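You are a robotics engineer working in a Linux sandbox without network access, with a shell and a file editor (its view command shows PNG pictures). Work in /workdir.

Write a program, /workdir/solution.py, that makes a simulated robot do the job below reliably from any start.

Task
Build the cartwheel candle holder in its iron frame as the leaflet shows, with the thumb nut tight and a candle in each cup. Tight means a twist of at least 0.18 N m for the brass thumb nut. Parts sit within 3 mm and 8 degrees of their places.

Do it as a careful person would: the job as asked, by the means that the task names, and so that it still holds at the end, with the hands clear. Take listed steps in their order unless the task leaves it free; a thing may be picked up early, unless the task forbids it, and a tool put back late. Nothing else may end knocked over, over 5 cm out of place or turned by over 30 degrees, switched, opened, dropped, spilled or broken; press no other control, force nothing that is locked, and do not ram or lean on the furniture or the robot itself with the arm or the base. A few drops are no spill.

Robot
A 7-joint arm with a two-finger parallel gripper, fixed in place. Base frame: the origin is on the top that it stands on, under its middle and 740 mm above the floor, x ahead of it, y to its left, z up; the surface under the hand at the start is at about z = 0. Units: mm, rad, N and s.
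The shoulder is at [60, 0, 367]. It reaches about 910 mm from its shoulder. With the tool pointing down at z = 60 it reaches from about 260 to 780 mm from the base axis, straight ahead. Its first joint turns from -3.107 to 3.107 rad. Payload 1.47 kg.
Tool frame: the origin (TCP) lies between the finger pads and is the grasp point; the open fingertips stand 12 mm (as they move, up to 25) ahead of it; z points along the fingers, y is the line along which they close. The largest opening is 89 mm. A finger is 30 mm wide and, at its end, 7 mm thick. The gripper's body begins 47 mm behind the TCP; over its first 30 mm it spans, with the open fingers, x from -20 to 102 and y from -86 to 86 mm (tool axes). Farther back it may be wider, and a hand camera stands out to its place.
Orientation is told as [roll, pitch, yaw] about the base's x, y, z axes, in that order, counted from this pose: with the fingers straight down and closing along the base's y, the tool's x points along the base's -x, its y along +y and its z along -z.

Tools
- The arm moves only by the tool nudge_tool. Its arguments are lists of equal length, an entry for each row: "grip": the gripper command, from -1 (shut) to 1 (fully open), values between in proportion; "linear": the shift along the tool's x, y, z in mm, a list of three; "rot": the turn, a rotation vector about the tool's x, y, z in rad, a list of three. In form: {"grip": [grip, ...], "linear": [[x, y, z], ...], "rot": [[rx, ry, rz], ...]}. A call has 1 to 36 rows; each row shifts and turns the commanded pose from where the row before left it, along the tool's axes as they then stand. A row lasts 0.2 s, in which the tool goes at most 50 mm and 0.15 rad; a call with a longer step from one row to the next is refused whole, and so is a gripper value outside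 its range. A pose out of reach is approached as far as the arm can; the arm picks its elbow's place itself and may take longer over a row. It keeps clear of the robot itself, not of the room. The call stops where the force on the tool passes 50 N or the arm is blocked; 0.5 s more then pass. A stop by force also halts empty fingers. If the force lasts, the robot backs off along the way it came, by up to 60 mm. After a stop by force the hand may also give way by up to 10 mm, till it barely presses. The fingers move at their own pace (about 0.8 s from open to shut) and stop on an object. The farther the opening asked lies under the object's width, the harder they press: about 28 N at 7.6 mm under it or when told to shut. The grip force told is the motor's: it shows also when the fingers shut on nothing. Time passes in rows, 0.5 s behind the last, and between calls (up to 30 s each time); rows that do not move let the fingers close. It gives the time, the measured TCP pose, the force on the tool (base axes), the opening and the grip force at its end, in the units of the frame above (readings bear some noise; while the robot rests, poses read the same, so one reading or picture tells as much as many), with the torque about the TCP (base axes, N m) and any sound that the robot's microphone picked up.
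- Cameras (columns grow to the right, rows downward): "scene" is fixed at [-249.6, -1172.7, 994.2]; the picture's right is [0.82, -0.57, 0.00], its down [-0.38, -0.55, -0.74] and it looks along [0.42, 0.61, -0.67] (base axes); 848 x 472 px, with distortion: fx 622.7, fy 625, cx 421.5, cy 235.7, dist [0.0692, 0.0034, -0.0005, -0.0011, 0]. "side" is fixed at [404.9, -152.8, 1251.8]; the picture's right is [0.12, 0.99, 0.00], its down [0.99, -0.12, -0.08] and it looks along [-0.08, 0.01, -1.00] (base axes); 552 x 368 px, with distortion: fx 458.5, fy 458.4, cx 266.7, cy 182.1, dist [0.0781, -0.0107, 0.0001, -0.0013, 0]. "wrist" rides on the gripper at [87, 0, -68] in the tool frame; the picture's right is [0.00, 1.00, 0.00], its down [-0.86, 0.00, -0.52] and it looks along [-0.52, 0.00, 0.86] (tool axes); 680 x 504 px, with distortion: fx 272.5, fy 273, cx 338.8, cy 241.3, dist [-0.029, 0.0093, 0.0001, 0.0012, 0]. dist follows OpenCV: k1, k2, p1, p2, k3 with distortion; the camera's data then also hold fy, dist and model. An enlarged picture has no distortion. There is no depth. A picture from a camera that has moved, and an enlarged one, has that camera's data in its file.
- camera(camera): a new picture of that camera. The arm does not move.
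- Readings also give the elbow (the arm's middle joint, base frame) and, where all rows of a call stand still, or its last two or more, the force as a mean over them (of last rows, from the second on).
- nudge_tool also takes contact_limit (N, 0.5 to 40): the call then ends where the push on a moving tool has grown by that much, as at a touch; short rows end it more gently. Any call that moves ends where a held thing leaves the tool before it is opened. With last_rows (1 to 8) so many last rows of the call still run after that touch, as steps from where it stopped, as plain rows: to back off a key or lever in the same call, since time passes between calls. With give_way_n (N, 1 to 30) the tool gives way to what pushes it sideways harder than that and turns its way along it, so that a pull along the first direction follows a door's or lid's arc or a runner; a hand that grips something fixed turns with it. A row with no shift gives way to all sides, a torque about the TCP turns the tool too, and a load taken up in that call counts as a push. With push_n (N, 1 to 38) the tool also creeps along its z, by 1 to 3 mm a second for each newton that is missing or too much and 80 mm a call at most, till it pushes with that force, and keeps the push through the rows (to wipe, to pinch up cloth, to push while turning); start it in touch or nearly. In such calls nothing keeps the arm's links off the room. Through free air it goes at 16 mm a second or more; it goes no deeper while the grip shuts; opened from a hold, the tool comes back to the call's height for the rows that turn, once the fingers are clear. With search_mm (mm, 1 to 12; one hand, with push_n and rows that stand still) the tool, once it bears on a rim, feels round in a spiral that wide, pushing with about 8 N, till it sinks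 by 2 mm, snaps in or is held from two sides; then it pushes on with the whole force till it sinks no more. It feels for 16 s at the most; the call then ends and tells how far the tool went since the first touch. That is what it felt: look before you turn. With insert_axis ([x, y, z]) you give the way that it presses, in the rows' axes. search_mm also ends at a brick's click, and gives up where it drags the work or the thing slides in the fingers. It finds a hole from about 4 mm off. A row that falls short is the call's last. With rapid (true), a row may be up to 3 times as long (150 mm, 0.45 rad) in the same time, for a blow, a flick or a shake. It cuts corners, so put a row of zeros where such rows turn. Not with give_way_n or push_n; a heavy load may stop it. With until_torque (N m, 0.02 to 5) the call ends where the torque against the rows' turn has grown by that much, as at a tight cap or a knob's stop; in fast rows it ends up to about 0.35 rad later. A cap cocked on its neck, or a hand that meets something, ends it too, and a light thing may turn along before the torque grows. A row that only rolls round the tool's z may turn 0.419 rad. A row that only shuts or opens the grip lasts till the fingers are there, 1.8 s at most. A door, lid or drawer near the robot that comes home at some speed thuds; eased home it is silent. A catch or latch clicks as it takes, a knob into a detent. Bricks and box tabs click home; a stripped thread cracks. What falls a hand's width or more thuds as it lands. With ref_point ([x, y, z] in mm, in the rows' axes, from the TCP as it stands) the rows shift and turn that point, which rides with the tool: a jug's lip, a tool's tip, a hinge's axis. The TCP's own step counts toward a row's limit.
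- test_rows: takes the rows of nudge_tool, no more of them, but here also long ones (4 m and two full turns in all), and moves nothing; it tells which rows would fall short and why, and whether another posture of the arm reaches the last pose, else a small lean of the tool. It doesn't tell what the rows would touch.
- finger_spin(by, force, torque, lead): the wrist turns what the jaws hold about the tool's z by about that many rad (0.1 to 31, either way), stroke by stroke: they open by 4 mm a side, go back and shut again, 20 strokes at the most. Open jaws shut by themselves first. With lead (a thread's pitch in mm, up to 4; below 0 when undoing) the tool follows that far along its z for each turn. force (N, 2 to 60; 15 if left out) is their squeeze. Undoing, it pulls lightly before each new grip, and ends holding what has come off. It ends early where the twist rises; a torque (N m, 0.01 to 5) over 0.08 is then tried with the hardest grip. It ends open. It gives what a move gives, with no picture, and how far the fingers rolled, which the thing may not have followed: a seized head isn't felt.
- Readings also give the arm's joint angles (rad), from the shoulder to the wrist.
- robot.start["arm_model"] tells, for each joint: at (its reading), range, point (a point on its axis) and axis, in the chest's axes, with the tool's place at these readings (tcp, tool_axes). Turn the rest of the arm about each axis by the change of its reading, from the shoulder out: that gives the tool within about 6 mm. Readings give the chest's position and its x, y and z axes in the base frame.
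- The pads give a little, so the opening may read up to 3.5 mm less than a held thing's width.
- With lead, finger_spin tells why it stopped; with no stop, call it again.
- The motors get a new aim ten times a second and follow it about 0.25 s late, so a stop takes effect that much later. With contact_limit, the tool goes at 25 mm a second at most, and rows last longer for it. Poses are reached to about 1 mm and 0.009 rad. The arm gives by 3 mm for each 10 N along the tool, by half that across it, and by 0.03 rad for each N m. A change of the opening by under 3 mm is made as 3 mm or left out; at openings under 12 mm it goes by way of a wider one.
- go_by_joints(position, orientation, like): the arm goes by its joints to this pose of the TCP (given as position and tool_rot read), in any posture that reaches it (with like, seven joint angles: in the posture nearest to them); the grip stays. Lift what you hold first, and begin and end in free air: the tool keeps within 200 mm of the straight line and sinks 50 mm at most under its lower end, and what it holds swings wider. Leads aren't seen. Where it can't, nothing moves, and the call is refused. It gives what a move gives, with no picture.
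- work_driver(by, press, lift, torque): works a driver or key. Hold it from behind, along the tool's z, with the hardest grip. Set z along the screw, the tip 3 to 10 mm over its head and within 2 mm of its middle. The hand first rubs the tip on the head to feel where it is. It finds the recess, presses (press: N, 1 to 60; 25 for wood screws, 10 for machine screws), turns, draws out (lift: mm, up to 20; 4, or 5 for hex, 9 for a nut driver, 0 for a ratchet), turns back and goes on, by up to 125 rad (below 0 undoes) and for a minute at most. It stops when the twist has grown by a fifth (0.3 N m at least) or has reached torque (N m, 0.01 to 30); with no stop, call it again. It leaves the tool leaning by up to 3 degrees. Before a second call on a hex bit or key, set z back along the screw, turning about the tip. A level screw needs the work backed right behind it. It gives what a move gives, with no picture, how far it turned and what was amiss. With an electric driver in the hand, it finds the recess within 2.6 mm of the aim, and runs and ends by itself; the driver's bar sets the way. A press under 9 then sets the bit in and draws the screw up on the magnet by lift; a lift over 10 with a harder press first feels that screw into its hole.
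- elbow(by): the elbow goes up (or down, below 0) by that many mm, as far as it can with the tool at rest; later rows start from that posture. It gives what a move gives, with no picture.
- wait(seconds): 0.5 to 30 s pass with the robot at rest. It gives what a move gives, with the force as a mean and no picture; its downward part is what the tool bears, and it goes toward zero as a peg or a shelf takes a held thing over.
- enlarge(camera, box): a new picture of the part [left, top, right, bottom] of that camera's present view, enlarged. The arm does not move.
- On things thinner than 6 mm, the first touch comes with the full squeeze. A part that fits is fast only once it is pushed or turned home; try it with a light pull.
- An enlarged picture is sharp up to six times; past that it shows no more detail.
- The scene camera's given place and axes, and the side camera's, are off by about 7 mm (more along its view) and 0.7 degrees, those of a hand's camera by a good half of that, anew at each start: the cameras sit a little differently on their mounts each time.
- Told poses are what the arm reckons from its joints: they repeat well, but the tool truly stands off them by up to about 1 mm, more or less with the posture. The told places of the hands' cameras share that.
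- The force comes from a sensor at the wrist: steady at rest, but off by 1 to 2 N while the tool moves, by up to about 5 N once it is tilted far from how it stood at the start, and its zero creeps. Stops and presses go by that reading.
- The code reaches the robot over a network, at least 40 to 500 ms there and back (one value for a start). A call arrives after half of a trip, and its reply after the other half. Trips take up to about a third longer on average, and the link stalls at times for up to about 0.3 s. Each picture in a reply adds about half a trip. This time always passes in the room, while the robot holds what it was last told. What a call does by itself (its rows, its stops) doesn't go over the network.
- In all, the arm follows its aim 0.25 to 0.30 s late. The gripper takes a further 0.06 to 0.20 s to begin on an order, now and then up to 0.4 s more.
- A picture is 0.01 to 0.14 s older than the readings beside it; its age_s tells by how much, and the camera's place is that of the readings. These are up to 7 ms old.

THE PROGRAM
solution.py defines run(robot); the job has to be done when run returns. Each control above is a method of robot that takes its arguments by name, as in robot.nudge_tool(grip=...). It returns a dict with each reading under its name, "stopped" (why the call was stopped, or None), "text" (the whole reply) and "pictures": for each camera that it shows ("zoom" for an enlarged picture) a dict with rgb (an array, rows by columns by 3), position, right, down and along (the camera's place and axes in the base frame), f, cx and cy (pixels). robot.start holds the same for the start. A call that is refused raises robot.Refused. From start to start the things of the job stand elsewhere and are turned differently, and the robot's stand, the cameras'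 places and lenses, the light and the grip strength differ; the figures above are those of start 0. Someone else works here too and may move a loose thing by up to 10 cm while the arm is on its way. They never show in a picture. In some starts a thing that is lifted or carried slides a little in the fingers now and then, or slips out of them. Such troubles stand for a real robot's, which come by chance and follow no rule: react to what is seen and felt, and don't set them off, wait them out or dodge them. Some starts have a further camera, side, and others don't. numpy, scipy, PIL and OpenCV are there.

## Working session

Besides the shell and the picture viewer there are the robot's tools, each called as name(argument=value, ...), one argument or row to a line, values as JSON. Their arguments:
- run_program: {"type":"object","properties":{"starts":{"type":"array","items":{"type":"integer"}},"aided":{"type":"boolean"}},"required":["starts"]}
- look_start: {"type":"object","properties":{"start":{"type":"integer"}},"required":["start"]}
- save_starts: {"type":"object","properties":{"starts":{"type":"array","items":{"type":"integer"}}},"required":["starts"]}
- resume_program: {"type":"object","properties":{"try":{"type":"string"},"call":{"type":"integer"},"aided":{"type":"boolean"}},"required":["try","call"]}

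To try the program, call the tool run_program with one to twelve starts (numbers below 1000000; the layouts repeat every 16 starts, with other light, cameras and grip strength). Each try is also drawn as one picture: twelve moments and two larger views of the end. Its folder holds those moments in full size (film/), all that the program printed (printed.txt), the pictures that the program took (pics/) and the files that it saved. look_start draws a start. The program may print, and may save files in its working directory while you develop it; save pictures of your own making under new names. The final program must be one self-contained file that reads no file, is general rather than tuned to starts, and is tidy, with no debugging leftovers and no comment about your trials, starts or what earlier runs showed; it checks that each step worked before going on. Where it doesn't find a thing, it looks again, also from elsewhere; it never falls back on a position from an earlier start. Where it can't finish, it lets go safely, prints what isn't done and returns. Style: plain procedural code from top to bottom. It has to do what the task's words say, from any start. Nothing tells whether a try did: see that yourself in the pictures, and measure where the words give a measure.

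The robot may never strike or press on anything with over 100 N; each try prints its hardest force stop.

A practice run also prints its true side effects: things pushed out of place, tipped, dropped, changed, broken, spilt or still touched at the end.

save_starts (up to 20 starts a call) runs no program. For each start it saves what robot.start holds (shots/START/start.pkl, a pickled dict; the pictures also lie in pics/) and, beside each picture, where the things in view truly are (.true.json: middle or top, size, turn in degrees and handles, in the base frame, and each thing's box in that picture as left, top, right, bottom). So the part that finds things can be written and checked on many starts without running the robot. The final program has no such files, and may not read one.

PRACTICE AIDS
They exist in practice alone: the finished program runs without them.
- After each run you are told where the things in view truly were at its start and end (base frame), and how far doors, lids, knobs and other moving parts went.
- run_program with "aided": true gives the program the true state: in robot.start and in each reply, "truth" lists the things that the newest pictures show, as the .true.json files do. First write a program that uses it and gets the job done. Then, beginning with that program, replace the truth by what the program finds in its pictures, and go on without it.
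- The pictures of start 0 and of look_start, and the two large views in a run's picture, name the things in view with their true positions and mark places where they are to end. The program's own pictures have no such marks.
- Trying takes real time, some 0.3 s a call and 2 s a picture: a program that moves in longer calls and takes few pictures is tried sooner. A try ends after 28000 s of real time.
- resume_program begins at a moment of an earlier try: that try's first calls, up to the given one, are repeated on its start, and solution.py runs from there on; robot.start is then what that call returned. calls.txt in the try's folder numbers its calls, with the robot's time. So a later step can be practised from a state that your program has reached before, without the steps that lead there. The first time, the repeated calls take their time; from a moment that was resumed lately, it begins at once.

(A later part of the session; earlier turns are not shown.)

```bash
cd /workdir && sed -n 1,470p solution.py
```

```text
import heapq
from functools import lru_cache
from itertools import islice, product
from types import SimpleNamespace as Record

import cv2
import numpy as np
from scipy.spatial import cKDTree, distance
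from scipy.spatial.transform import Rotation

PI = np.pi
X, Y, Z = np.eye(3)
DOWN = np.diag([-1.0, 1.0, -1.0, 1.0])      # fingers straight down, closing along the base's y

S = Record()                                # everything known about the robot and the table


class Trouble(Exception):
    """A step did not work."""


# ---------------------------------------------------------------- poses (4 x 4 matrices, mm)

def shift(x=0.0, y=0.0, z=0.0):
    T = np.eye(4)
    T[:3, 3] = x, y, z
    return T


def turn(vector):
    T = np.eye(4)
    T[:3, :3] = cv2.Rodrigues(np.array(vector, float))[0]
    return T


def flat(x, y, z, yaw):
    return shift(x, y, z) @ turn(yaw * Z)


def inverse(T):
    return np.linalg.inv(T)


def apply(T, points):
    return points @ T[:3, :3].T + T[:3, 3]


def rotvec(T):
    return Rotation.from_matrix(T[:3, :3]).as_rotvec()


def norm(v):
    return np.linalg.norm(v, axis=-1)


def unit(v):
    return v / np.maximum(norm(v), 1e-9)[..., None]


def wrap(angle, period=2 * PI):
    return (angle + period / 2) % period - period / 2


def heading(T):
    return np.arctan2(T[1, 0], T[0, 0])


def halfway(A, B):
    return shift(*(B - A)[:3, 3] / 2) @ A @ turn(rotvec(inverse(A) @ B) / 2)


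def between(A, B, step, angle):
    """Poses on the straight way from A to B, without A."""
    way, spin = B[:3, 3] - A[:3, 3], rotvec(inverse(A) @ B)
    n = int(max(1, np.ceil(norm(way) / step), np.ceil(norm(spin) / angle)))
    return [shift(*way * k / n) @ A @ turn(spin * k / n) for k in range(1, n + 1)]


# ---------------------------------------------------------------- solids

def arc(radius, first=0.0, last=None, n=32):
    """Points on an arc (degrees), or on a whole circle."""
    angles = np.linspace(first, first + 360 if last is None else last, n, endpoint=last is not None)
    return radius * np.c_[np.cos(np.radians(angles)), np.sin(np.radians(angles))]


def level(outline, z):
    return np.c_[np.array(outline, float), np.full(len(outline), z)]


def loft(*rings):
    """The faces of the solid through these anticlockwise rings."""
    faces = [] if np.allclose(rings[0], rings[-1]) else [rings[0][::-1], rings[-1]]
    for a, b in zip(rings, rings[1:]):
        faces += list(np.stack([a, np.roll(a, -1, 0), np.roll(b, -1, 0), b], 1))
    return faces


def prism(outline, bottom, top):
    return loft(level(outline, bottom), level(outline, top))


def box(x0, x1, y0, y1, z0, z1):
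    return prism([(x0, y0), (x1, y0), (x1, y1), (x0, y1)], z0, z1)


def lathe(profile, n=32):
    return loft(*[level(arc(radius, n=n), z) for radius, z in profile])


def moved(T, faces):
    return [apply(T, face) for face in faces]


def solid(material, faces, marks=(), spacing=2.5):
    """A shape with its faces, points along its edges and a cloud of points on it. Marks are loops seen on a face."""
    normals = unit(np.array([np.cross(face, np.roll(face, -1, 0)).sum(0) for face in faces]))
    sides = {}
    for face, normal in zip(faces, normals):
        for a, b in zip(face, np.roll(face, -1, 0)):
            sides.setdefault(frozenset([tuple(a.round(3)), tuple(b.round(3))]), []).append((a, b, normal))
    edges = [(*s[0], s[1][2], s[0][2] @ s[1][2] < 0.85) for s in sides.values() if len(s) == 2]
    for mark in marks:
        normal = unit(np.cross(mark, np.roll(mark, -1, 0)).sum(0))
        edges += [(a, b, normal, normal, True) for a, b in zip(mark, np.roll(mark, -1, 0))]
    a, b, left, right, sharp = map(np.array, zip(*edges))
    counts = np.ceil(norm(b - a) / spacing).astype(int)
    edge = np.repeat(np.arange(len(a)), counts)
    points = a[edge] + (b - a)[edge] * np.concatenate([(np.arange(n) + 0.5) / n for n in counts])[:, None]
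    cloud = [points, *faces]
    for p, q, r, s in (face for face in faces if len(face) == 4):
        u, v = np.meshgrid(*[np.linspace(0, 1, 2 + int(norm(side) / spacing / 2)) for side in (q - p, s - p)])
        cloud.append(p + np.c_[u.ravel(), v.ravel(), (u * v).ravel()] @ [q - p, s - p, p - q + r - s])
    cloud = np.vstack(cloud)
    cloud = cloud[np.unique((cloud / spacing).round(), axis=0, return_index=True)[1]]
    middle = (cloud.min(0) + cloud.max(0)) / 2
    return Record(material=material, normals=normals, starts=np.cumsum([0] + [len(face) for face in faces[:-1]]),
                  tails=np.vstack(faces), heads=np.vstack([np.roll(face, -1, 0) for face in faces]),
                  points=points, along=unit(b - a)[edge], left=left[edge], right=right[edge], sharp=sharp[edge],
                  weight=(norm(b - a) / counts / spacing)[edge], cloud=cloud, middle=middle,
                  radius=norm(cloud - middle).max())


def behind(shape, pose, eye, points):
    """Which of the points the shape hides from the eye."""
    eye, rays = apply(inverse(pose), eye), (points - eye) @ pose[:3, :3]
    nearest = np.clip(rays @ (shape.middle - eye) / norm(rays) ** 2, 0, 1)
    hidden = norm(eye + rays * nearest[:, None] - shape.middle) < shape.radius
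    if hidden.any():
        rays, tails, heads = rays[hidden], shape.tails - eye, shape.heads - eye
        across = np.cross(rays, [0.31, 0.83, 0.46])
        above = across @ heads.T > 0
        crossing = ((across @ tails.T > 0) != above) & ((rays @ np.cross(tails, heads).T > 0) == above)
        slope = rays @ shape.normals.T
        depth = (tails[shape.starts] * shape.normals).sum(1) / np.minimum(slope, -1e-9)
        hidden[hidden] = (np.logical_xor.reduceat(crossing, shape.starts, 1) & (slope < 0) & (depth > 0)
                          & (depth < 1 - 0.6 / norm(rays)[:, None])).any(1)
    return hidden


# ---------------------------------------------------------------- the kit

SHEET = turn(PI / 6 * Y) @ turn(-PI / 2 * Z) @ turn(PI / 2 * X)       # the leaflet's page leans back by 30 degrees


def frame_shape():
    faces = lathe([(120, 10), (144.5, 10), (144.5, 25), (141.6, 25), (141.5, 13), (120, 13), (120, 10)], 72)
    faces += prism(arc(27), 10, 13)
    faces += loft(*[level(arc(radius, 30, n=6), z) for radius, z in ((9.24, 13), (9.24, 29.5), (4.9, 37))])
    faces += lathe([(4, 37), (4, 62.3), (3.2, 63.5)], 16)
    roof = [(-4.1, 13), (4.1, 13), (4.1, 29.5), (1.1, 35.3), (-1.1, 35.3), (-4.1, 29.5)]
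    divider = moved(turn(PI / 2 * Z) @ turn(PI / 2 * X), prism(roof, 114, 141.5))
    for angle in (60, 180, 300):
        faces += moved(turn(np.radians(angle) * Z), box(25, 120, -9, 9, 10, 12.9) + divider)
    return solid("iron", faces, spacing=4)


def rim_shape():
    """Its origin is the wheel's middle, level with its underside."""
    def ends(radius):
        return 60 - np.degrees(np.arcsin(4.35 / radius))
    outer, side = arc(140, -ends(140), ends(140), 25), np.degrees(np.arcsin(6.35 / 112))
    inner = [arc(112, ends(112), 30 + side, 6), arc(112, 30 - side, side - 30, 12), arc(112, -30 - side, -ends(112), 6)]
    notch = [apply(turn(angle * Z), level([(126, 6.35), (126, -6.35)], 0))[:, :2] for angle in (PI / 6, -PI / 6)]
    faces = prism(np.vstack([outer, *inner]), 0, 13)
    faces += prism(np.vstack([outer, inner[0], notch[0], inner[1], notch[1], inner[2]]), 13, 26)
    return solid("wood", faces, [level(arc(4.4, n=16) + (126, 0), 26)])


def hub_shape():
    side = np.degrees(np.arcsin(6.35 / 28))
    lobes = [arc(28, angle + side, angle + 60 - side, 5) for angle in range(0, 360, 60)]
    slots = [apply(turn(k * PI / 3 * Z), level([(15, -6.35), (15, 6.35)], 0))[:, :2] for k in range(6)]
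    faces = prism(np.vstack(lobes), 0, 13) + prism(np.vstack([np.vstack(pair) for pair in zip(slots, lobes)]), 13, 26)
    return solid("wood", faces, [level(arc(9.6, n=6), 26)])


def spoke_shape():
    """It lies along x, with its origin in its middle."""
    def section(half, chamfer, z):
        h, c = half, half - chamfer
        return level([(h, -c), (h, c), (c, h), (-c, h), (-h, c), (-h, -c), (-c, -h), (c, -h)], z)
    half = [(7.5, 3, 41), (6, 1.2, 41), (6, 1.2, 53.8), (4.8, 0.5, 55)]
    rings = [section(h, c, -z) for h, c, z in half[::-1]] + [section(h, c, z) for h, c, z in half]
    return solid("wood", moved(turn(PI / 2 * Y), loft(*rings)))


def washer_shape():
    return solid("iron", lathe([(28, 0), (28, 3), (11, 3), (11, 13), (4.5, 13), (4.5, 0.5)], 48))


def nut_shape():
    return solid("brass", lathe([(9, 0), (9, 6), (14, 6), (14, 16), (10.7, 20.1), (5.5, 21.6), (0.5, 22)], 40))


def cup_shape():
    return solid("brass", lathe([(3, 0), (4, 1), (4, 12), (18, 12), (23.9, 15.3), (24.1, 16), (12.9, 13.5),
                                 (12.9, 34.3), (14.7, 36), (12.3, 36), (11.45, 32.5), (11.45, 16)], 40))


def candle_shape():
    return solid("wax", lathe([(10.9, 0), (10.9, 85), (9.05, 94), (1.2, 102), (0.7, 102.1), (0.7, 106.6)]))


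def block_shape():
    """Its two rows of holes run along y."""
    return solid("pine", box(-62.5, 62.5, -110, 110, 0, 20), spacing=4)


@lru_cache(None)
def leaflet_shape(whole=True):
    """It faces -x, with its origin under the middle of its lower edge. The whole has a foot and struts too."""
    panels = [(x, x + 100.5, y, y + 87.5) for x in (-201, -100.5, 0, 100.5) for y in (99, 186.5)]
    marks = [box(*panel, -1, 0)[1] for panel in panels + [(-201, 0, 11, 99), (0, 201, 11, 99)]]
    page, back = moved(SHEET, box(-210, 210, 3, 305, -3, 0)), box(6, 160, -210, 210, 0, 3)
    for y in (-125, 129):
        back += moved(shift(y=y) @ turn(PI / 2 * X), prism([(8, 3.1), (158, 3.1), (150, 250)], 0, 4))
    return solid("table", page + back if whole else page, moved(SHEET, marks), spacing=5)


def stand_shape():
    """The robot's own foot, plate, first link and mast."""
    faces = lathe([(125, 0), (125, 70)], 24) + box(-138, 138, -130, 217, 70, 100)
    faces += moved(shift(60), lathe([(63, 100), (55, 330)], 16))
    faces += moved(shift(-100, 168), lathe([(32, 100), (32, 900)], 12))
    return solid("iron", faces, spacing=5)


def read_kit():
    """Each kind of thing: how many there are, the turn after which it looks the same, and the ways it may rest."""
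    def kind(shape, count, period, *rests):
        poses = [shift(*-apply(turn(tilt * Y), shape.middle)[:2], z) @ turn(tilt * Y) for tilt, z in rests or [(0, 0)]]
        return Record(shape=shape, count=count, period=np.radians(period), rests=poses)
    S.kinds = dict(frame=kind(frame_shape(), 1, 120), block=kind(block_shape(), 1, 180), rim=kind(rim_shape(), 3, 360),
                   hub=kind(hub_shape(), 1, 60), spoke=kind(spoke_shape(), 6, 180, (0, 7.5)),
                   candle=kind(candle_shape(), 3, 0, (0, 0), (PI / 2, 11)), nut=kind(nut_shape(), 1, 0),
                   cup=kind(cup_shape(), 3, 0, (0, 0), (0.68, 1.9)), washer=kind(washer_shape(), 1, 0))
    S.things = [Record(kind="stand", shape=stand_shape(), pose=np.eye(4), seat=None)]


def make_thing(kind, pose):
    return Record(kind=kind, shape=S.kinds[kind].shape, pose=pose, seat=None, tumbled=False,
                  score=0.0, share=0.0, evidence=0.0)


def forget(thing):
    S.things = [other for other in S.things if other is not thing]


def things_of(kind):
    return [thing for thing in S.things if thing.kind == kind]


def loose(kind):
    return [thing for thing in things_of(kind) if thing.seat is None and thing is not S.load]


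def missing(kind):
    return len(things_of(kind)) < S.kinds[kind].count


# ---------------------------------------------------------------- the hand

def fingertip(gap):
    """How far the fingertips stand ahead of the TCP."""
    return float(np.interp(gap, [0, 13, 27, 40, 54, 71, 89], [24.6, 25.1, 25.2, 24.2, 22.2, 18.5, 12.3]))


def hand_boxes(gap):
    """Boxes (x0, x1, y0, y1, z0, z1) in the tool frame that hold the hand; the first four are the fingers."""
    tip, pad = fingertip(gap), gap / 2
    link, link_z = (np.interp(gap, [0, 27, 40, 62, 89], v) for v in ([52, 65, 70, 78, 86], [-38, -44, -48, -55, -68]))
    side = [(-15.5, 15.5, pad, pad + 7.5, tip - 9, tip), (-15.5, 15.5, pad, pad + 14.5, tip - 42, tip - 9),
            (-16, 16, min(pad, 10), pad + 18, -60, tip - 42),
            (-9, 9, 10, (pad + 18 + link) / 2 + 4, -80, (tip - 42 + link_z) / 2), (-9, 9, 0, link + 2, -105, link_z)]
    body = [(-26, 31, -52, 52, -100, -47), (-39, 39, -56, 56, -185, -100), (-45, 45, -45, 45, -300, -185),
            (-58, -26, -19, 19, -122, -79), (72, 111, -24, 24, -104, -63), (31, 90, -12, 12, -130, -88)]
    both = [(x0, x1, *sorted((s * y0, s * y1)), z0, z1) for x0, x1, y0, y1, z0, z1 in side for s in (1, -1)]
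    return np.array(both + body)


@lru_cache(None)
def hand_shape(gap):
    """What of the hand can hide things from its camera."""
    return solid("iron", [face for b in hand_boxes(gap)[:11] for face in box(*(b + [-2, 2, -1, 1, -2, 2]))], spacing=50)


# ---------------------------------------------------------------- the arm's kinematics

def read_arm_model():
    model, chest = S.robot.start["arm_model"], np.array(S.robot.start["chest position"])
    tool = shift(*(chest + model["tcp"]))
    tool[:3, :3] = Rotation.from_matrix(np.array(model["tool_axes"]).T).as_matrix()
    S.arm = Record(at=np.array(model["at"]), points=chest + model["point"], tool=tool,
                   axes=unit(np.array(model["axis"])), limits=np.array(model["range"]) + [0.1, -0.1])
    S.arm.limits[3, 0] = 0.68               # the elbow is never quite straight
    S.shoulder = S.arm.points[0]


def azimuth_of(point):
    return np.arctan2(point[1] - S.shoulder[1], point[0] - S.shoulder[0])


def radius_of(point):
    return norm(point[..., :2] - S.shoulder[:2])


def forward(q):
    """The tool's pose at the joint angles q, and each joint's place and axis."""
    T, points, axes = np.eye(4), [], []
    for point, axis, angle in zip(S.arm.points, S.arm.axes, q - S.arm.at):
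        points.append(apply(T, point))
        axes.append(T[:3, :3] @ axis)
        step = turn(axis * angle)
        step[:3, 3] = point - step[:3, :3] @ point
        T = T @ step
    return T @ S.arm.tool, np.array(points), np.array(axes)


def wrist_of(T):
    return apply(T, -247 * Z)


def stretch(T):
    return norm(wrist_of(T) - S.shoulder)


def out_of_reach(T):
    return not 178 < stretch(T) < 722


def posture(T, q=None, swing=0.0):
    """Joint angles for the tool pose T, near q or else with the elbow up and swung aside; None if out of reach."""
    low, high = S.arm.limits.T
    if out_of_reach(T):
        return None
    if q is None:
        q = np.array([azimuth_of(wrist_of(T)) - 0.7 * swing, 0.1, swing, 1.7, 0, 1.3, 0])
        q[6] = heading(inverse(forward(q)[0]) @ T)
    q = np.clip(q, low, high)
    for _ in range(40):
        now, points, axes = forward(q)
        error = np.r_[(T - now)[:3, 3] / 300, rotvec(T @ inverse(now))]
        if norm(error) < 2e-4:
            return q
        J = np.c_[np.cross(axes, now[:3, 3] - points) / 300, axes].T
        ease = np.array([1, 1, 0.05, 1, 1, 1, 1])
        for _ in range(2):
            step = ease * (J.T @ np.linalg.solve(J * ease @ J.T + 1e-4 * np.eye(6), error))
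            ease = ease * ((q + step > low) & (q + step < high) | (q > low) & (q < high))
        q = np.clip(q + step * min(1, 0.4 / np.abs(step).max(initial=1e-9)), low, high)
    return None


# ---------------------------------------------------------------- the robot's controls

def note(reply):
    """Keeps the readings of a reply."""
    S.tool = shift(*reply["position"])
    S.tool[:3, :3] = Rotation.from_euler("xyz", reply["tool_rot"]).as_matrix() @ DOWN[:3, :3]
    S.joints = np.array(reply["joint angles"])
    S.gap, S.twist = reply["finger_gap"], reply["moment"][2]
    return reply


def rows_for(poses):
    steps = [inverse(A) @ B for A, B in zip([S.aim] + poses, poses)]
    return dict(grip=[float(np.clip(S.opening / 44.4 - 1, -1, 1))] * len(steps),
                linear=[step[:3, 3].tolist() for step in steps],
                rot=[rotvec(step).tolist() for step in steps])


def arrived(goal, slack):
    return norm((S.tool - goal)[:3, 3]) < slack and norm(rotvec(inverse(goal) @ S.tool)) < slack / 100


def follow(poses, **options):
    """Moves the tool through the poses, a row each. Returns why it stopped short, or None.

    The rows are relative, so the pose that the arm is thought to aim at is drawn towards the readings."""
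    for first in range(0, len(poses), 36):
        some = poses[first:first + 36]
        stopped = note(S.robot.nudge_tool(**rows_for(some), **options))["stopped"]
        S.aim = S.tool if stopped else some[-1]
        if stopped:
            return stopped
    if arrived(S.aim, 8):
        S.aim = halfway(S.aim, S.tool)
    return None


def move(T, step=40.0, **options):
    return follow(between(S.aim, T, step, 0.14), **options)


def roll(angle, **options):
    """Turns the tool about its own axis."""
    steps = np.linspace(0, angle, 2 + int(abs(angle) / 0.4))[1:]
    return follow([S.aim @ turn(step * Z) for step in steps], **options)


def set_opening(opening):
    S.opening = opening
    follow([S.aim])


def straighten(azimuth):
    """Takes the arm, which is high above the table, by its joints to its usual posture with the elbow up."""
    T = high_pose(azimuth)
    angles = Rotation.from_matrix((T @ DOWN)[:3, :3]).as_euler("xyz")
    try:
        reply = S.robot.go_by_joints(position=T[:3, 3].tolist(), orientation=angles.tolist(), like=posture(T).tolist())
    except S.robot.Refused:
        return
    S.aim = S.tool if note(reply)["stopped"] else T
    follow([S.aim])


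# ---------------------------------------------------------------- the wrist camera

def read_camera_model():
    picture = S.robot.start["pictures"]["wrist"]
    camera = shift(*picture["position"])
    camera[:3, :3] = Rotation.from_matrix(np.c_[picture["right"], picture["down"], picture["along"]]).as_matrix()
    S.mount = inverse(S.tool) @ camera
    S.lens = Record(size=np.array(picture["rgb"].shape[1::-1]), f=picture["f"],
                    centre=np.array([picture["cx"], picture["cy"]]))


def make_view(rgb, f, centre, tool, gap):
    tones = cv2.GaussianBlur(np.sqrt(rgb.astype(np.float32) / 255), (0, 0), 0.8)
    return Record(rgb=rgb, tones=tones, f=f, centre=np.array(centre), tool=tool, gap=gap)


def photograph(points, margin):
    """An enlarged picture from the wrist camera that shows the points and this many mm around them."""
    seen = apply(inverse(S.tool @ S.mount), np.atleast_2d(points))
    depth = np.maximum(seen[:, 2:], 40)
    low = (S.lens.centre + S.lens.f * (seen[:, :2] - margin) / depth).min(0).clip(0, S.lens.size)
    high = (S.lens.centre + S.lens.f * (seen[:, :2] + margin) / depth).max(0).clip(0, S.lens.size)
    half = max(0.2, ((high - low) / S.lens.size).max()) * S.lens.size / 2
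    middle = np.clip((low + high) / 2, half, S.lens.size - half)
    window = np.rint(np.r_[middle - half, middle + half]).astype(int).tolist()
    picture = S.robot.enlarge(camera="wrist", box=window)["pictures"]["zoom"]
    view = make_view(np.array(picture["rgb"]), picture["f"], (picture["cx"], picture["cy"]), S.tool, S.gap)
    return view


def project(view, points):
    """Pixels and depths of points in the base frame."""
```

run_program(
  starts=[112,113,114,115,116,117],
  aided=false,
)

```text
start 112: the program ran to its end; ended at 1040 s after 545 calls; force stops 0; side effects: none; picture: runs/059_start112/film.png
truly, at the start (base frame, mm): iron wheel frame middle [327.0, -168.0, 32.0], turned -5.0 degrees; curved rim piece middle [345.0, 56.0, 13.0], turned 91.0 degrees; brass candle cup middle [560.0, -526.0, 18.0], turned 137.0 degrees; beeswax candle middle [430.0, -385.0, 56.0], turned -90.0 degrees; curved rim piece middle [300.0, 132.0, 13.0], turned 90.0 degrees; brass candle cup middle [287.0, -672.0, 18.0], turned -83.0 degrees; beeswax candle middle [430.0, -465.0, 56.0], turned -90.0 degrees; curved rim piece middle [301.0, 239.0, 13.0], turned 98.0 degrees; brass candle cup middle [507.0, -435.0, 18.0], turned -172.0 degrees; beeswax candle middle [430.0, -545.0, 56.0], turned -90.0 degrees; slotted wheel hub middle [316.0, 417.0, 13.0], turned -12.0 degrees; wheel spoke middle [230.0, -355.0, 8.0], turned 0.0 degrees; wheel spoke middle [216.0, -412.0, 8.0], turned 163.0 degrees; wheel spoke middle [456.0, -648.0, 8.0], turned 76.0 degrees; wheel spoke middle [263.0, -497.0, 8.0], turned -26.0 degrees; wheel spoke middle [76.0, -484.0, 8.0], turned -142.0 degrees
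truly, at the end (base frame, mm): iron wheel frame middle [326.0, -166.0, 32.0], turned -5.0 degrees; curved rim piece middle [284.0, -76.0, 26.0], turned 115.0 degrees; brass candle cup middle [254.0, -271.0, 45.0], turned 133.0 degrees; beeswax candle middle [274.0, -51.0, 94.0], turned -20.0 degrees; curved rim piece middle [269.0, -249.0, 26.0], turned -125.0 degrees; brass candle cup middle [452.0, -176.0, 45.0], turned -32.0 degrees; beeswax candle middle [453.0, -176.0, 94.0], turned -64.0 degrees; curved rim piece middle [425.0, -174.0, 26.0], turned -5.0 degrees; brass candle cup middle [273.0, -51.0, 45.0], turned -149.0 degrees; beeswax candle middle [255.0, -272.0, 94.0], turned -80.0 degrees; slotted wheel hub middle [325.0, -166.0, 26.0], turned -125.0 degrees; wheel spoke middle [320.0, -237.0, 32.0], turned -94.0 degrees; wheel spoke middle [389.0, -136.0, 32.0], turned -155.0 degrees; wheel spoke middle [384.0, -206.0, 32.0], turned 146.0 degrees; wheel spoke middle [332.0, -96.0, 32.0], turned -95.0 degrees; wheel spoke middle [268.0, -125.0, 32.0], turned -35.0 degrees
Trying again, because the arm was stopped on its way: stopped in row 25: the held thing left the tool; the commanded pose is now the measured one.
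The nut took a twist of 0.23 N m.
The candle holder is built, with the nut tight and a candle in each cup.

start 113: the program ran to its end; ended at 1052 s after 532 calls; force stops 0; side effects: none; picture: runs/059_start113/film.png
truly, at the start (base frame, mm): iron wheel frame middle [274.0, -201.0, 32.0], turned -1.0 degrees; curved rim piece middle [299.0, 5.0, 13.0], turned 92.0 degrees; brass candle cup middle [20.0, -236.0, 18.0], turned -173.0 degrees; beeswax candle middle [380.0, -435.0, 56.0], turned -90.0 degrees; curved rim piece middle [250.0, 81.0, 13.0], turned 90.0 degrees; brass candle cup middle [452.0, -458.0, 18.0], turned 150.0 degrees; beeswax candle middle [380.0, -515.0, 56.0], turned -90.0 degrees; curved rim piece middle [243.0, 194.0, 13.0], turned 104.0 degrees; brass candle cup middle [227.0, -661.0, 18.0], turned 50.0 degrees; beeswax candle middle [380.0, -595.0, 56.0], turned -90.0 degrees; slotted wheel hub middle [465.0, 229.0, 13.0], turned -34.0 degrees; wheel spoke middle [-12.0, -332.0, 8.0], turned 167.0 degrees; wheel spoke middle [375.0, -378.0, 8.0], turned 7.0 degrees; wheel spoke middle [366.0, -732.0, 8.0], turned 101.0 degrees; wheel spoke middle [141.0, -442.0, 8.0], turned 3.0 degrees; wheel spoke middle [246.0, -440.0, 8.0], turned 102.0 degrees
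truly, at the end (base frame, mm): iron wheel frame middle [273.0, -199.0, 32.0], turned -1.0 degrees; curved rim piece middle [223.0, -285.0, 26.0], turned -120.0 degrees; brass candle cup middle [213.0, -90.0, 45.0], turned -100.0 degrees; beeswax candle middle [213.0, -90.0, 94.0], turned 89.0 degrees; curved rim piece middle [226.0, -113.0, 26.0], turned 119.0 degrees; brass candle cup middle [401.0, -201.0, 45.0], turned 147.0 degrees; beeswax candle middle [401.0, -201.0, 94.0], turned -60.0 degrees; curved rim piece middle [374.0, -200.0, 26.0], turned -1.0 degrees; brass candle cup middle [210.0, -309.0, 45.0], turned 64.0 degrees; beeswax candle middle [210.0, -309.0, 94.0], turned -90.0 degrees; slotted wheel hub middle [274.0, -199.0, 26.0], turned 179.0 degrees; wheel spoke middle [214.0, -163.0, 32.0], turned 149.0 degrees; wheel spoke middle [335.0, -165.0, 32.0], turned -151.0 degrees; wheel spoke middle [334.0, -235.0, 32.0], turned 149.0 degrees; wheel spoke middle [275.0, -129.0, 32.0], turned -91.0 degrees; wheel spoke middle [212.0, -234.0, 32.0], turned -150.0 degrees
The nut took a twist of 0.26 N m.
Trying again, because the cup is no longer where it was.
The candle holder is built, with the nut tight and a candle in each cup.

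start 114: the program ran to its end; ended at 997 s after 516 calls; force stops 0; side effects: none; picture: runs/059_start114/film.png
truly, at the start (base frame, mm): iron wheel frame middle [310.0, -200.0, 32.0], turned 0.0 degrees; curved rim piece middle [300.0, 14.0, 13.0], turned 90.0 degrees; brass candle cup middle [305.0, -392.0, 18.0], turned 148.0 degrees; beeswax candle middle [430.0, -435.0, 56.0], turned -90.0 degrees; curved rim piece middle [300.0, 82.0, 13.0], turned 90.0 degrees; brass candle cup middle [537.0, -491.0, 18.0], turned -142.0 degrees; beeswax candle middle [430.0, -515.0, 56.0], turned -90.0 degrees; curved rim piece middle [300.0, 150.0, 13.0], turned 90.0 degrees; brass candle cup middle [316.0, -577.0, 17.0], turned 96.0 degrees; beeswax candle middle [430.0, -595.0, 56.0], turned -90.0 degrees; slotted wheel hub middle [170.0, 324.0, 13.0], turned -109.0 degrees; wheel spoke middle [68.0, -261.0, 8.0], turned 12.0 degrees; wheel spoke middle [219.0, -441.0, 8.0], turned 113.0 degrees; wheel spoke middle [222.0, -706.0, 8.0], turned 80.0 degrees; wheel spoke middle [154.0, -533.0, 8.0], turned -14.0 degrees; wheel spoke middle [58.0, -554.0, 8.0], turned -78.0 degrees
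truly, at the end (base frame, mm): iron wheel frame middle [310.0, -198.0, 32.0], turned 0.0 degrees; curved rim piece middle [259.0, -113.0, 26.0], turned 120.0 degrees; brass candle cup middle [437.0, -197.0, 45.0], turned 179.0 degrees; beeswax candle middle [246.0, -89.0, 94.0], turned 76.0 degrees; curved rim piece middle [261.0, -286.0, 26.0], turned -119.0 degrees; brass candle cup middle [248.0, -309.0, 45.0], turned -156.0 degrees; beeswax candle middle [437.0, -197.0, 94.0], turned -60.0 degrees; curved rim piece middle [410.0, -197.0, 26.0], turned 1.0 degrees; brass candle cup middle [246.0, -89.0, 45.0], turned 69.0 degrees; beeswax candle middle [248.0, -310.0, 94.0], turned -89.0 degrees; slotted wheel hub middle [310.0, -198.0, 26.0], turned 120.0 degrees; wheel spoke middle [371.0, -162.0, 32.0], turned -150.0 degrees; wheel spoke middle [249.0, -234.0, 32.0], turned -149.0 degrees; wheel spoke middle [309.0, -128.0, 32.0], turned 90.0 degrees; wheel spoke middle [311.0, -270.0, 32.0], turned -90.0 degrees; wheel spoke middle [249.0, -164.0, 32.0], turned -30.0 degrees
The nut took a twist of 0.28 N m.
The candle holder is built, with the nut tight and a candle in each cup.

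start 115: the program ran to its end; ended at 1088 s after 517 calls; force stops 0; side effects: none; picture: runs/059_start115/film.png
truly, at the start (base frame, mm): iron wheel frame middle [317.0, -270.0, 32.0], turned 0.0 degrees; curved rim piece middle [266.0, -42.0, 13.0], turned 88.0 degrees; brass candle cup middle [621.0, -524.0, 18.0], turned -124.0 degrees; beeswax candle middle [430.0, -485.0, 56.0], turned -90.0 degrees; curved rim piece middle [300.0, 31.0, 13.0], turned 90.0 degrees; brass candle cup middle [317.0, -546.0, 17.0], turned 101.0 degrees; beeswax candle middle [430.0, -565.0, 56.0], turned -90.0 degrees; curved rim piece middle [300.0, 99.0, 13.0], turned 90.0 degrees; brass candle cup middle [612.0, -420.0, 18.0], turned 75.0 degrees; beeswax candle middle [430.0, -645.0, 56.0], turned -90.0 degrees; slotted wheel hub middle [114.0, 235.0, 13.0], turned -93.0 degrees; wheel spoke middle [95.0, -377.0, 8.0], turned 72.0 degrees; wheel spoke middle [199.0, -480.0, 8.0], turned -4.0 degrees; wheel spoke middle [134.0, -534.0, 8.0], turned -12.0 degrees; wheel spoke middle [214.0, -589.0, 8.0], turned -1.0 degrees; wheel spoke middle [197.0, -787.0, 8.0], turned -80.0 degrees
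truly, at the end (base frame, mm): iron wheel frame middle [316.0, -269.0, 32.0], turned 0.0 degrees; curved rim piece middle [266.0, -356.0, 26.0], turned -120.0 degrees; brass candle cup middle [253.0, -380.0, 45.0], turned -137.0 degrees; beeswax candle middle [443.0, -270.0, 94.0], turned -60.0 degrees; curved rim piece middle [267.0, -183.0, 26.0], turned 120.0 degrees; brass candle cup middle [443.0, -270.0, 45.0], turned 59.0 degrees; beeswax candle middle [255.0, -160.0, 94.0], turned -75.0 degrees; curved rim piece middle [416.0, -269.0, 26.0], turned 0.0 degrees; brass candle cup middle [255.0, -160.0, 45.0], turned 165.0 degrees; beeswax candle middle [253.0, -380.0, 94.0], turned -89.0 degrees; slotted wheel hub middle [316.0, -270.0, 26.0], turned -178.0 degrees; wheel spoke middle [255.0, -306.0, 32.0], turned -150.0 degrees; wheel spoke middle [317.0, -340.0, 32.0], turned -91.0 degrees; wheel spoke middle [378.0, -305.0, 32.0], turned -30.0 degrees; wheel spoke middle [316.0, -200.0, 32.0], turned -91.0 degrees; wheel spoke middle [377.0, -234.0, 32.0], turned 30.0 degrees
Trying again, because the arm did not get where it should.
Trying again, because the hub is no longer where it was.
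The nut took a twist of 0.25 N m.
The candle holder is built, with the nut tight and a candle in each cup.

start 116: the program ran to its end; ended at 1063 s after 552 calls; force stops 0; side effects: none; picture: runs/059_start116/film.png
truly, at the start (base frame, mm): iron wheel frame middle [344.0, -193.0, 32.0], turned 2.0 degrees; curved rim piece middle [300.0, 14.0, 13.0], turned 90.0 degrees; brass candle cup middle [46.0, -282.0, 18.0], turned -81.0 degrees; beeswax candle middle [425.0, -411.0, 56.0], turned -86.0 degrees; curved rim piece middle [300.0, 82.0, 13.0], turned 90.0 degrees; brass candle cup middle [168.0, -708.0, 18.0], turned 164.0 degrees; beeswax candle middle [431.0, -491.0, 56.0], turned -86.0 degrees; curved rim piece middle [296.0, 186.0, 13.0], turned 96.0 degrees; brass candle cup middle [536.0, -578.0, 18.0], turned 115.0 degrees; beeswax candle middle [436.0, -571.0, 56.0], turned -86.0 degrees; slotted wheel hub middle [283.0, 365.0, 13.0], turned -169.0 degrees; wheel spoke middle [81.0, -414.0, 8.0], turned -120.0 degrees; wheel spoke middle [468.0, -711.0, 8.0], turned 143.0 degrees; wheel spoke middle [218.0, -433.0, 8.0], turned 27.0 degrees; wheel spoke middle [230.0, -538.0, 8.0], turned 0.0 degrees; wheel spoke middle [164.0, -502.0, 8.0], turned -175.0 degrees
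truly, at the end (base frame, mm): iron wheel frame middle [343.0, -193.0, 32.0], turned 2.0 degrees; curved rim piece middle [296.0, -281.0, 26.0], turned -118.0 degrees; brass candle cup middle [277.0, -86.0, 45.0], turned -15.0 degrees; beeswax candle middle [470.0, -187.0, 94.0], turned -73.0 degrees; curved rim piece middle [291.0, -109.0, 26.0], turned 122.0 degrees; brass candle cup middle [470.0, -187.0, 45.0], turned -148.0 degrees; beeswax candle middle [284.0, -306.0, 94.0], turned -88.0 degrees; curved rim piece middle [443.0, -188.0, 26.0], turned 3.0 degrees; brass candle cup middle [284.0, -305.0, 45.0], turned 110.0 degrees; beeswax candle middle [277.0, -86.0, 94.0], turned -28.0 degrees; slotted wheel hub middle [344.0, -193.0, 26.0], turned 122.0 degrees; wheel spoke middle [403.0, -155.0, 32.0], turned 33.0 degrees; wheel spoke middle [407.0, -225.0, 32.0], turned 153.0 degrees; wheel spoke middle [346.0, -264.0, 32.0], turned 92.0 degrees; wheel spoke middle [341.0, -123.0, 32.0], turned -88.0 degrees; wheel spoke middle [284.0, -230.0, 32.0], turned -148.0 degrees
The nut took a twist of 0.25 N m.
Trying again, because the candle does not go into its seat.
The candle holder is built, with the nut tight and a candle in each cup.

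start 117: the program ran to its end; ended at 1126 s after 540 calls; force stops 0; side effects: none; picture: runs/059_start117/film.png
truly, at the start (base frame, mm): iron wheel frame middle [287.0, -193.0, 32.0], turned 3.0 degrees; curved rim piece middle [300.0, 13.0, 13.0], turned 90.0 degrees; brass candle cup middle [362.0, -385.0, 17.0], turned -22.0 degrees; beeswax candle middle [453.0, -424.0, 56.0], turned -85.0 degrees; curved rim piece middle [300.0, 81.0, 13.0], turned 90.0 degrees; brass candle cup middle [404.0, -668.0, 18.0], turned -1.0 degrees; beeswax candle middle [460.0, -504.0, 56.0], turned -85.0 degrees; curved rim piece middle [267.0, 167.0, 13.0], turned 87.0 degrees; brass candle cup middle [221.0, -754.0, 18.0], turned -45.0 degrees; beeswax candle middle [466.0, -583.0, 56.0], turned -85.0 degrees; slotted wheel hub middle [204.0, 274.0, 13.0], turned -104.0 degrees; wheel spoke middle [89.0, -396.0, 8.0], turned 110.0 degrees; wheel spoke middle [199.0, -435.0, 8.0], turned -9.0 degrees; wheel spoke middle [175.0, -483.0, 8.0], turned 8.0 degrees; wheel spoke middle [266.0, -544.0, 8.0], turned 5.0 degrees; wheel spoke middle [112.0, -691.0, 8.0], turned 122.0 degrees
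truly, at the end (base frame, mm): iron wheel frame middle [287.0, -193.0, 32.0], turned 3.0 degrees; curved rim piece middle [233.0, -110.0, 26.0], turned 123.0 degrees; brass candle cup middle [219.0, -87.0, 45.0], turned 28.0 degrees; beeswax candle middle [219.0, -87.0, 94.0], turned 138.0 degrees; curved rim piece middle [242.0, -282.0, 26.0], turned -117.0 degrees; brass candle cup middle [229.0, -306.0, 45.0], turned -13.0 degrees; beeswax candle middle [414.0, -186.0, 94.0], turned -56.0 degrees; curved rim piece middle [387.0, -187.0, 26.0], turned 3.0 degrees; brass candle cup middle [414.0, -186.0, 45.0], turned 9.0 degrees; beeswax candle middle [230.0, -306.0, 94.0], turned -87.0 degrees; slotted wheel hub middle [287.0, -193.0, 26.0], turned 123.0 degrees; wheel spoke middle [225.0, -161.0, 32.0], turned 153.0 degrees; wheel spoke middle [284.0, -123.0, 32.0], turned -87.0 degrees; wheel spoke middle [228.0, -231.0, 32.0], turned 33.0 degrees; wheel spoke middle [346.0, -154.0, 32.0], turned 33.0 degrees; wheel spoke middle [350.0, -225.0, 32.0], turned 154.0 degrees
The nut took a twist of 0.31 N m.
Trying again, because the cup did not come up with the hand.
The candle holder is built, with the nut tight and a candle in each cup.
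```

```bash
cd /workdir && md5sum solution.py dev/final_b.py && cat dev/ends.py && ls runs | tail -8 && ls runs/059_start112 runs/059_start112/film && python3 dev/ends.py 059_start112 059_start113 059_start114 059_start115 059_start116 059_start117
```

```text
5f5c57a99a78b23c5f6b6e53b74f18dc  solution.py
5f5c57a99a78b23c5f6b6e53b74f18dc  dev/final_b.py
"""ends.py RUN...: the end views of the tries, side by side."""
import sys,glob
from PIL import Image
runs=sys.argv[1:]; ims=[]
for r in runs:
    p=sorted(glob.glob('/workdir/runs/%s/pics/*_zoom.png'%r),key=lambda f:int(f.split('/')[-1].split('_')[0]))[-1]
    ims.append(Image.open(p).convert('RGB').resize((440,326)))
cols=min(4,len(ims)) if len(ims)!=4 else 2; rows=-(-len(ims)//cols)
m=Image.new('RGB',(440*cols,326*rows))
for i,im in enumerate(ims): m.paste(im,(440*(i%cols),326*(i//cols)))
m.save('/workdir/tmp/ends.png')
058_start88
058_start99
059_start112
059_start113
059_start114
059_start115
059_start116
059_start117
runs/059_start112:
calls.txt
film
film.png
pics
printed.txt
solution.py

runs/059_start112/film:
00_0s.png
01_26s.png
02_98s.png
03_134s.png
04_182s.png
05_238s.png
06_328s.png
07_409s.png
08_510s.png
09_641s.png
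10_839s.png
11_1040s.png
```

View /workdir/tmp/ends.png

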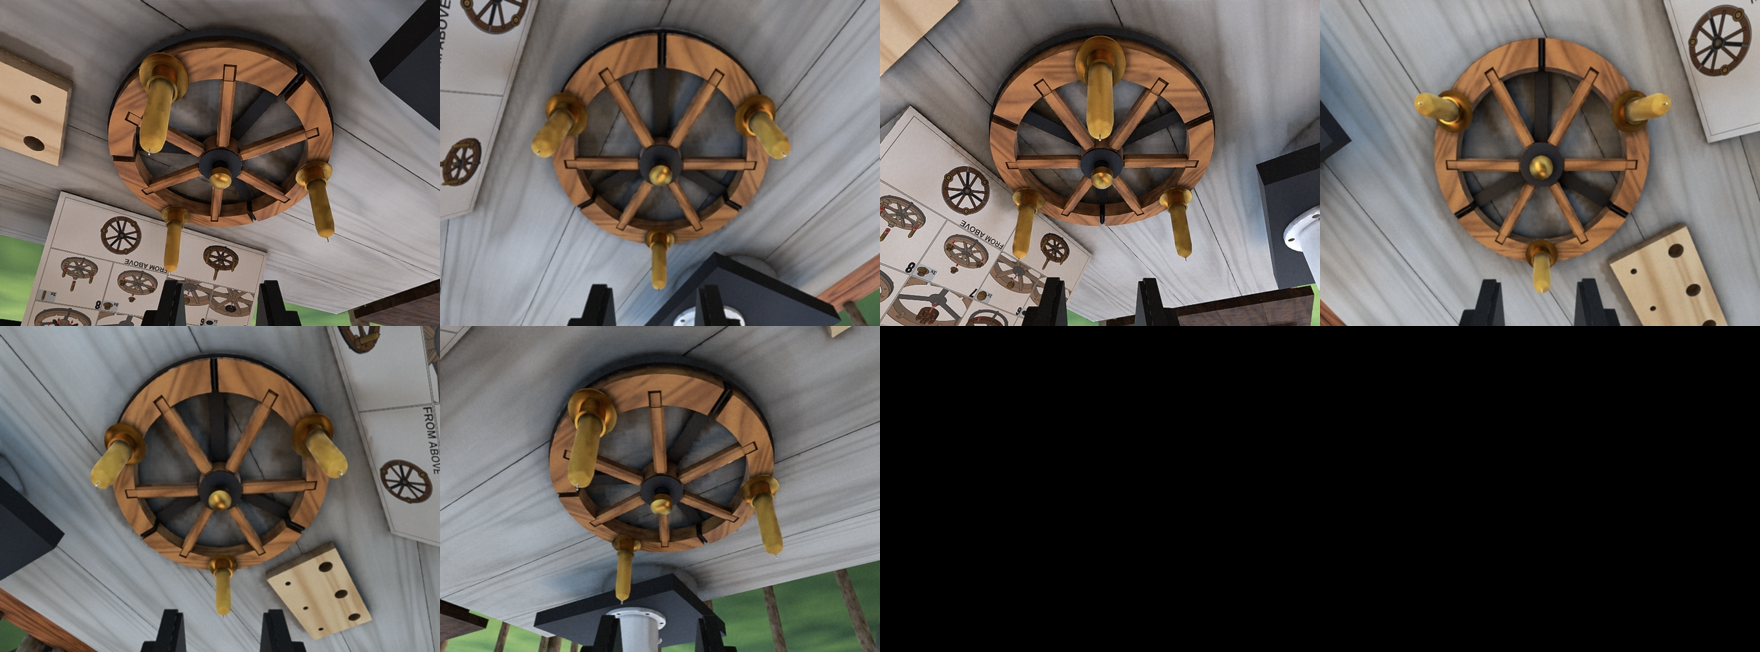

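View /workdir/runs/059_start116/film.png

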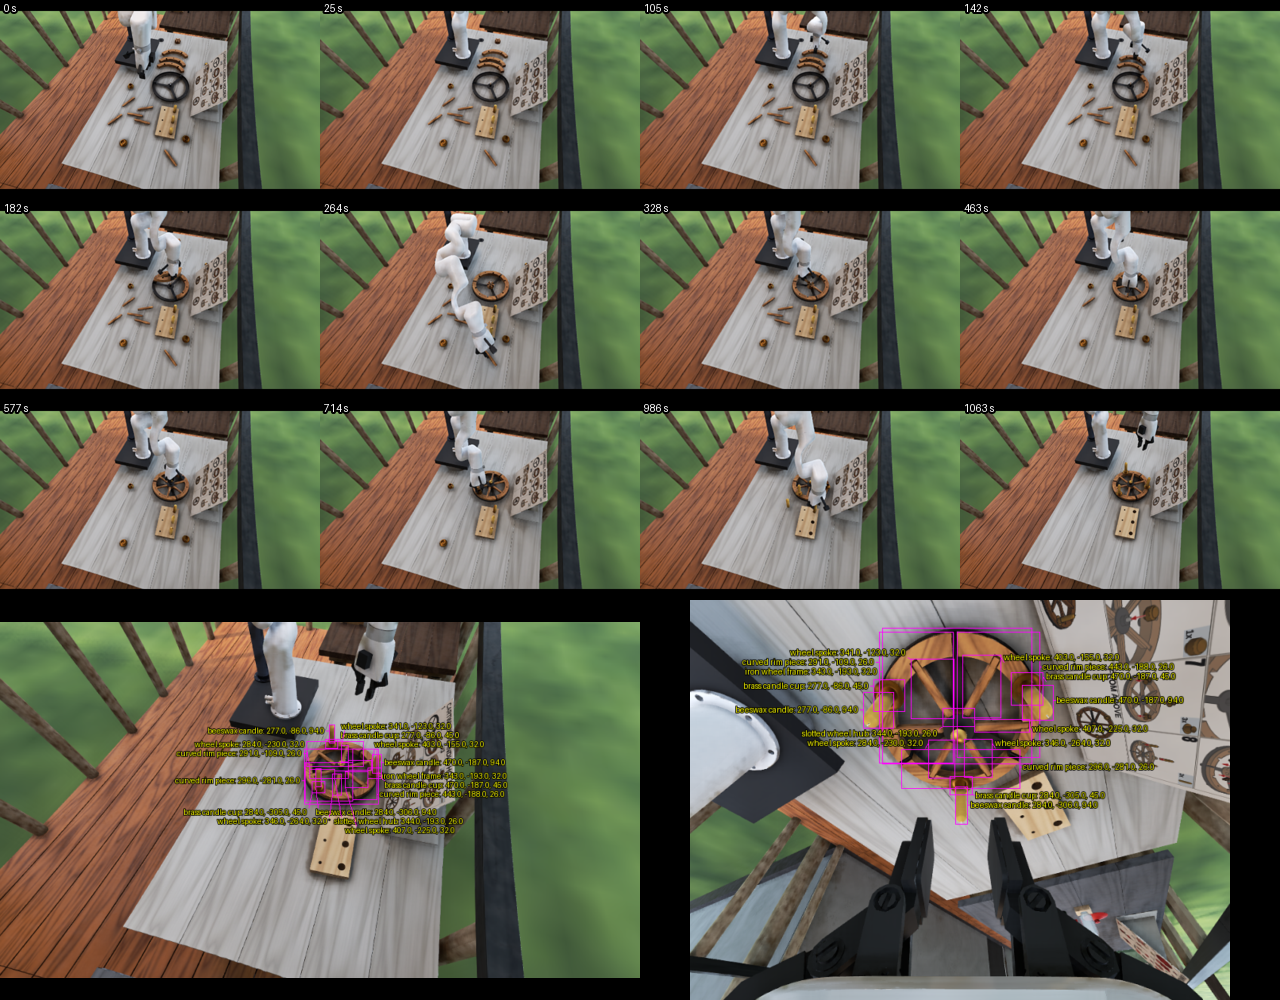

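```bash
cd /workdir && for r in 112 113 115 116 117; do echo == $r; cat runs/059_start$r/printed.txt | cut -c1-200; grep -n -i "left the tool\|thud\|sound\|crack" runs/059_start$r/calls.txt | cut -c1-260 | head; done; sed -n 1,6p runs/059_start116/calls.txt | cut -c1-300
```

```text
== 112
Trying again, because the arm was stopped on its way: stopped in row 25: the held thing left the tool; the commanded pose is now the measured one.
The nut took a twist of 0.23 N m.
The candle holder is built, with the nut tight and a candle in each cup.
== 113
The nut took a twist of 0.26 N m.
Trying again, because the cup is no longer where it was.
The candle holder is built, with the nut tight and a candle in each cup.
== 115
Trying again, because the arm did not get where it should.
Trying again, because the hub is no longer where it was.
The nut took a twist of 0.25 N m.
The candle holder is built, with the nut tight and a candle in each cup.
== 116
The nut took a twist of 0.25 N m.
Trying again, because the candle does not go into its seat.
The candle holder is built, with the nut tight and a candle in each cup.
== 117
The nut took a twist of 0.31 N m.
Trying again, because the cup did not come up with the hand.
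The candle holder is built, with the nut tight and a candle in each cup.
1 1.4 s nudge_tool
2 4.5 s go_by_joints
3 5.2 s nudge_tool
4 12.1 s nudge_tool
5 12.1 s enlarge
6 15.4 s nudge_tool
```

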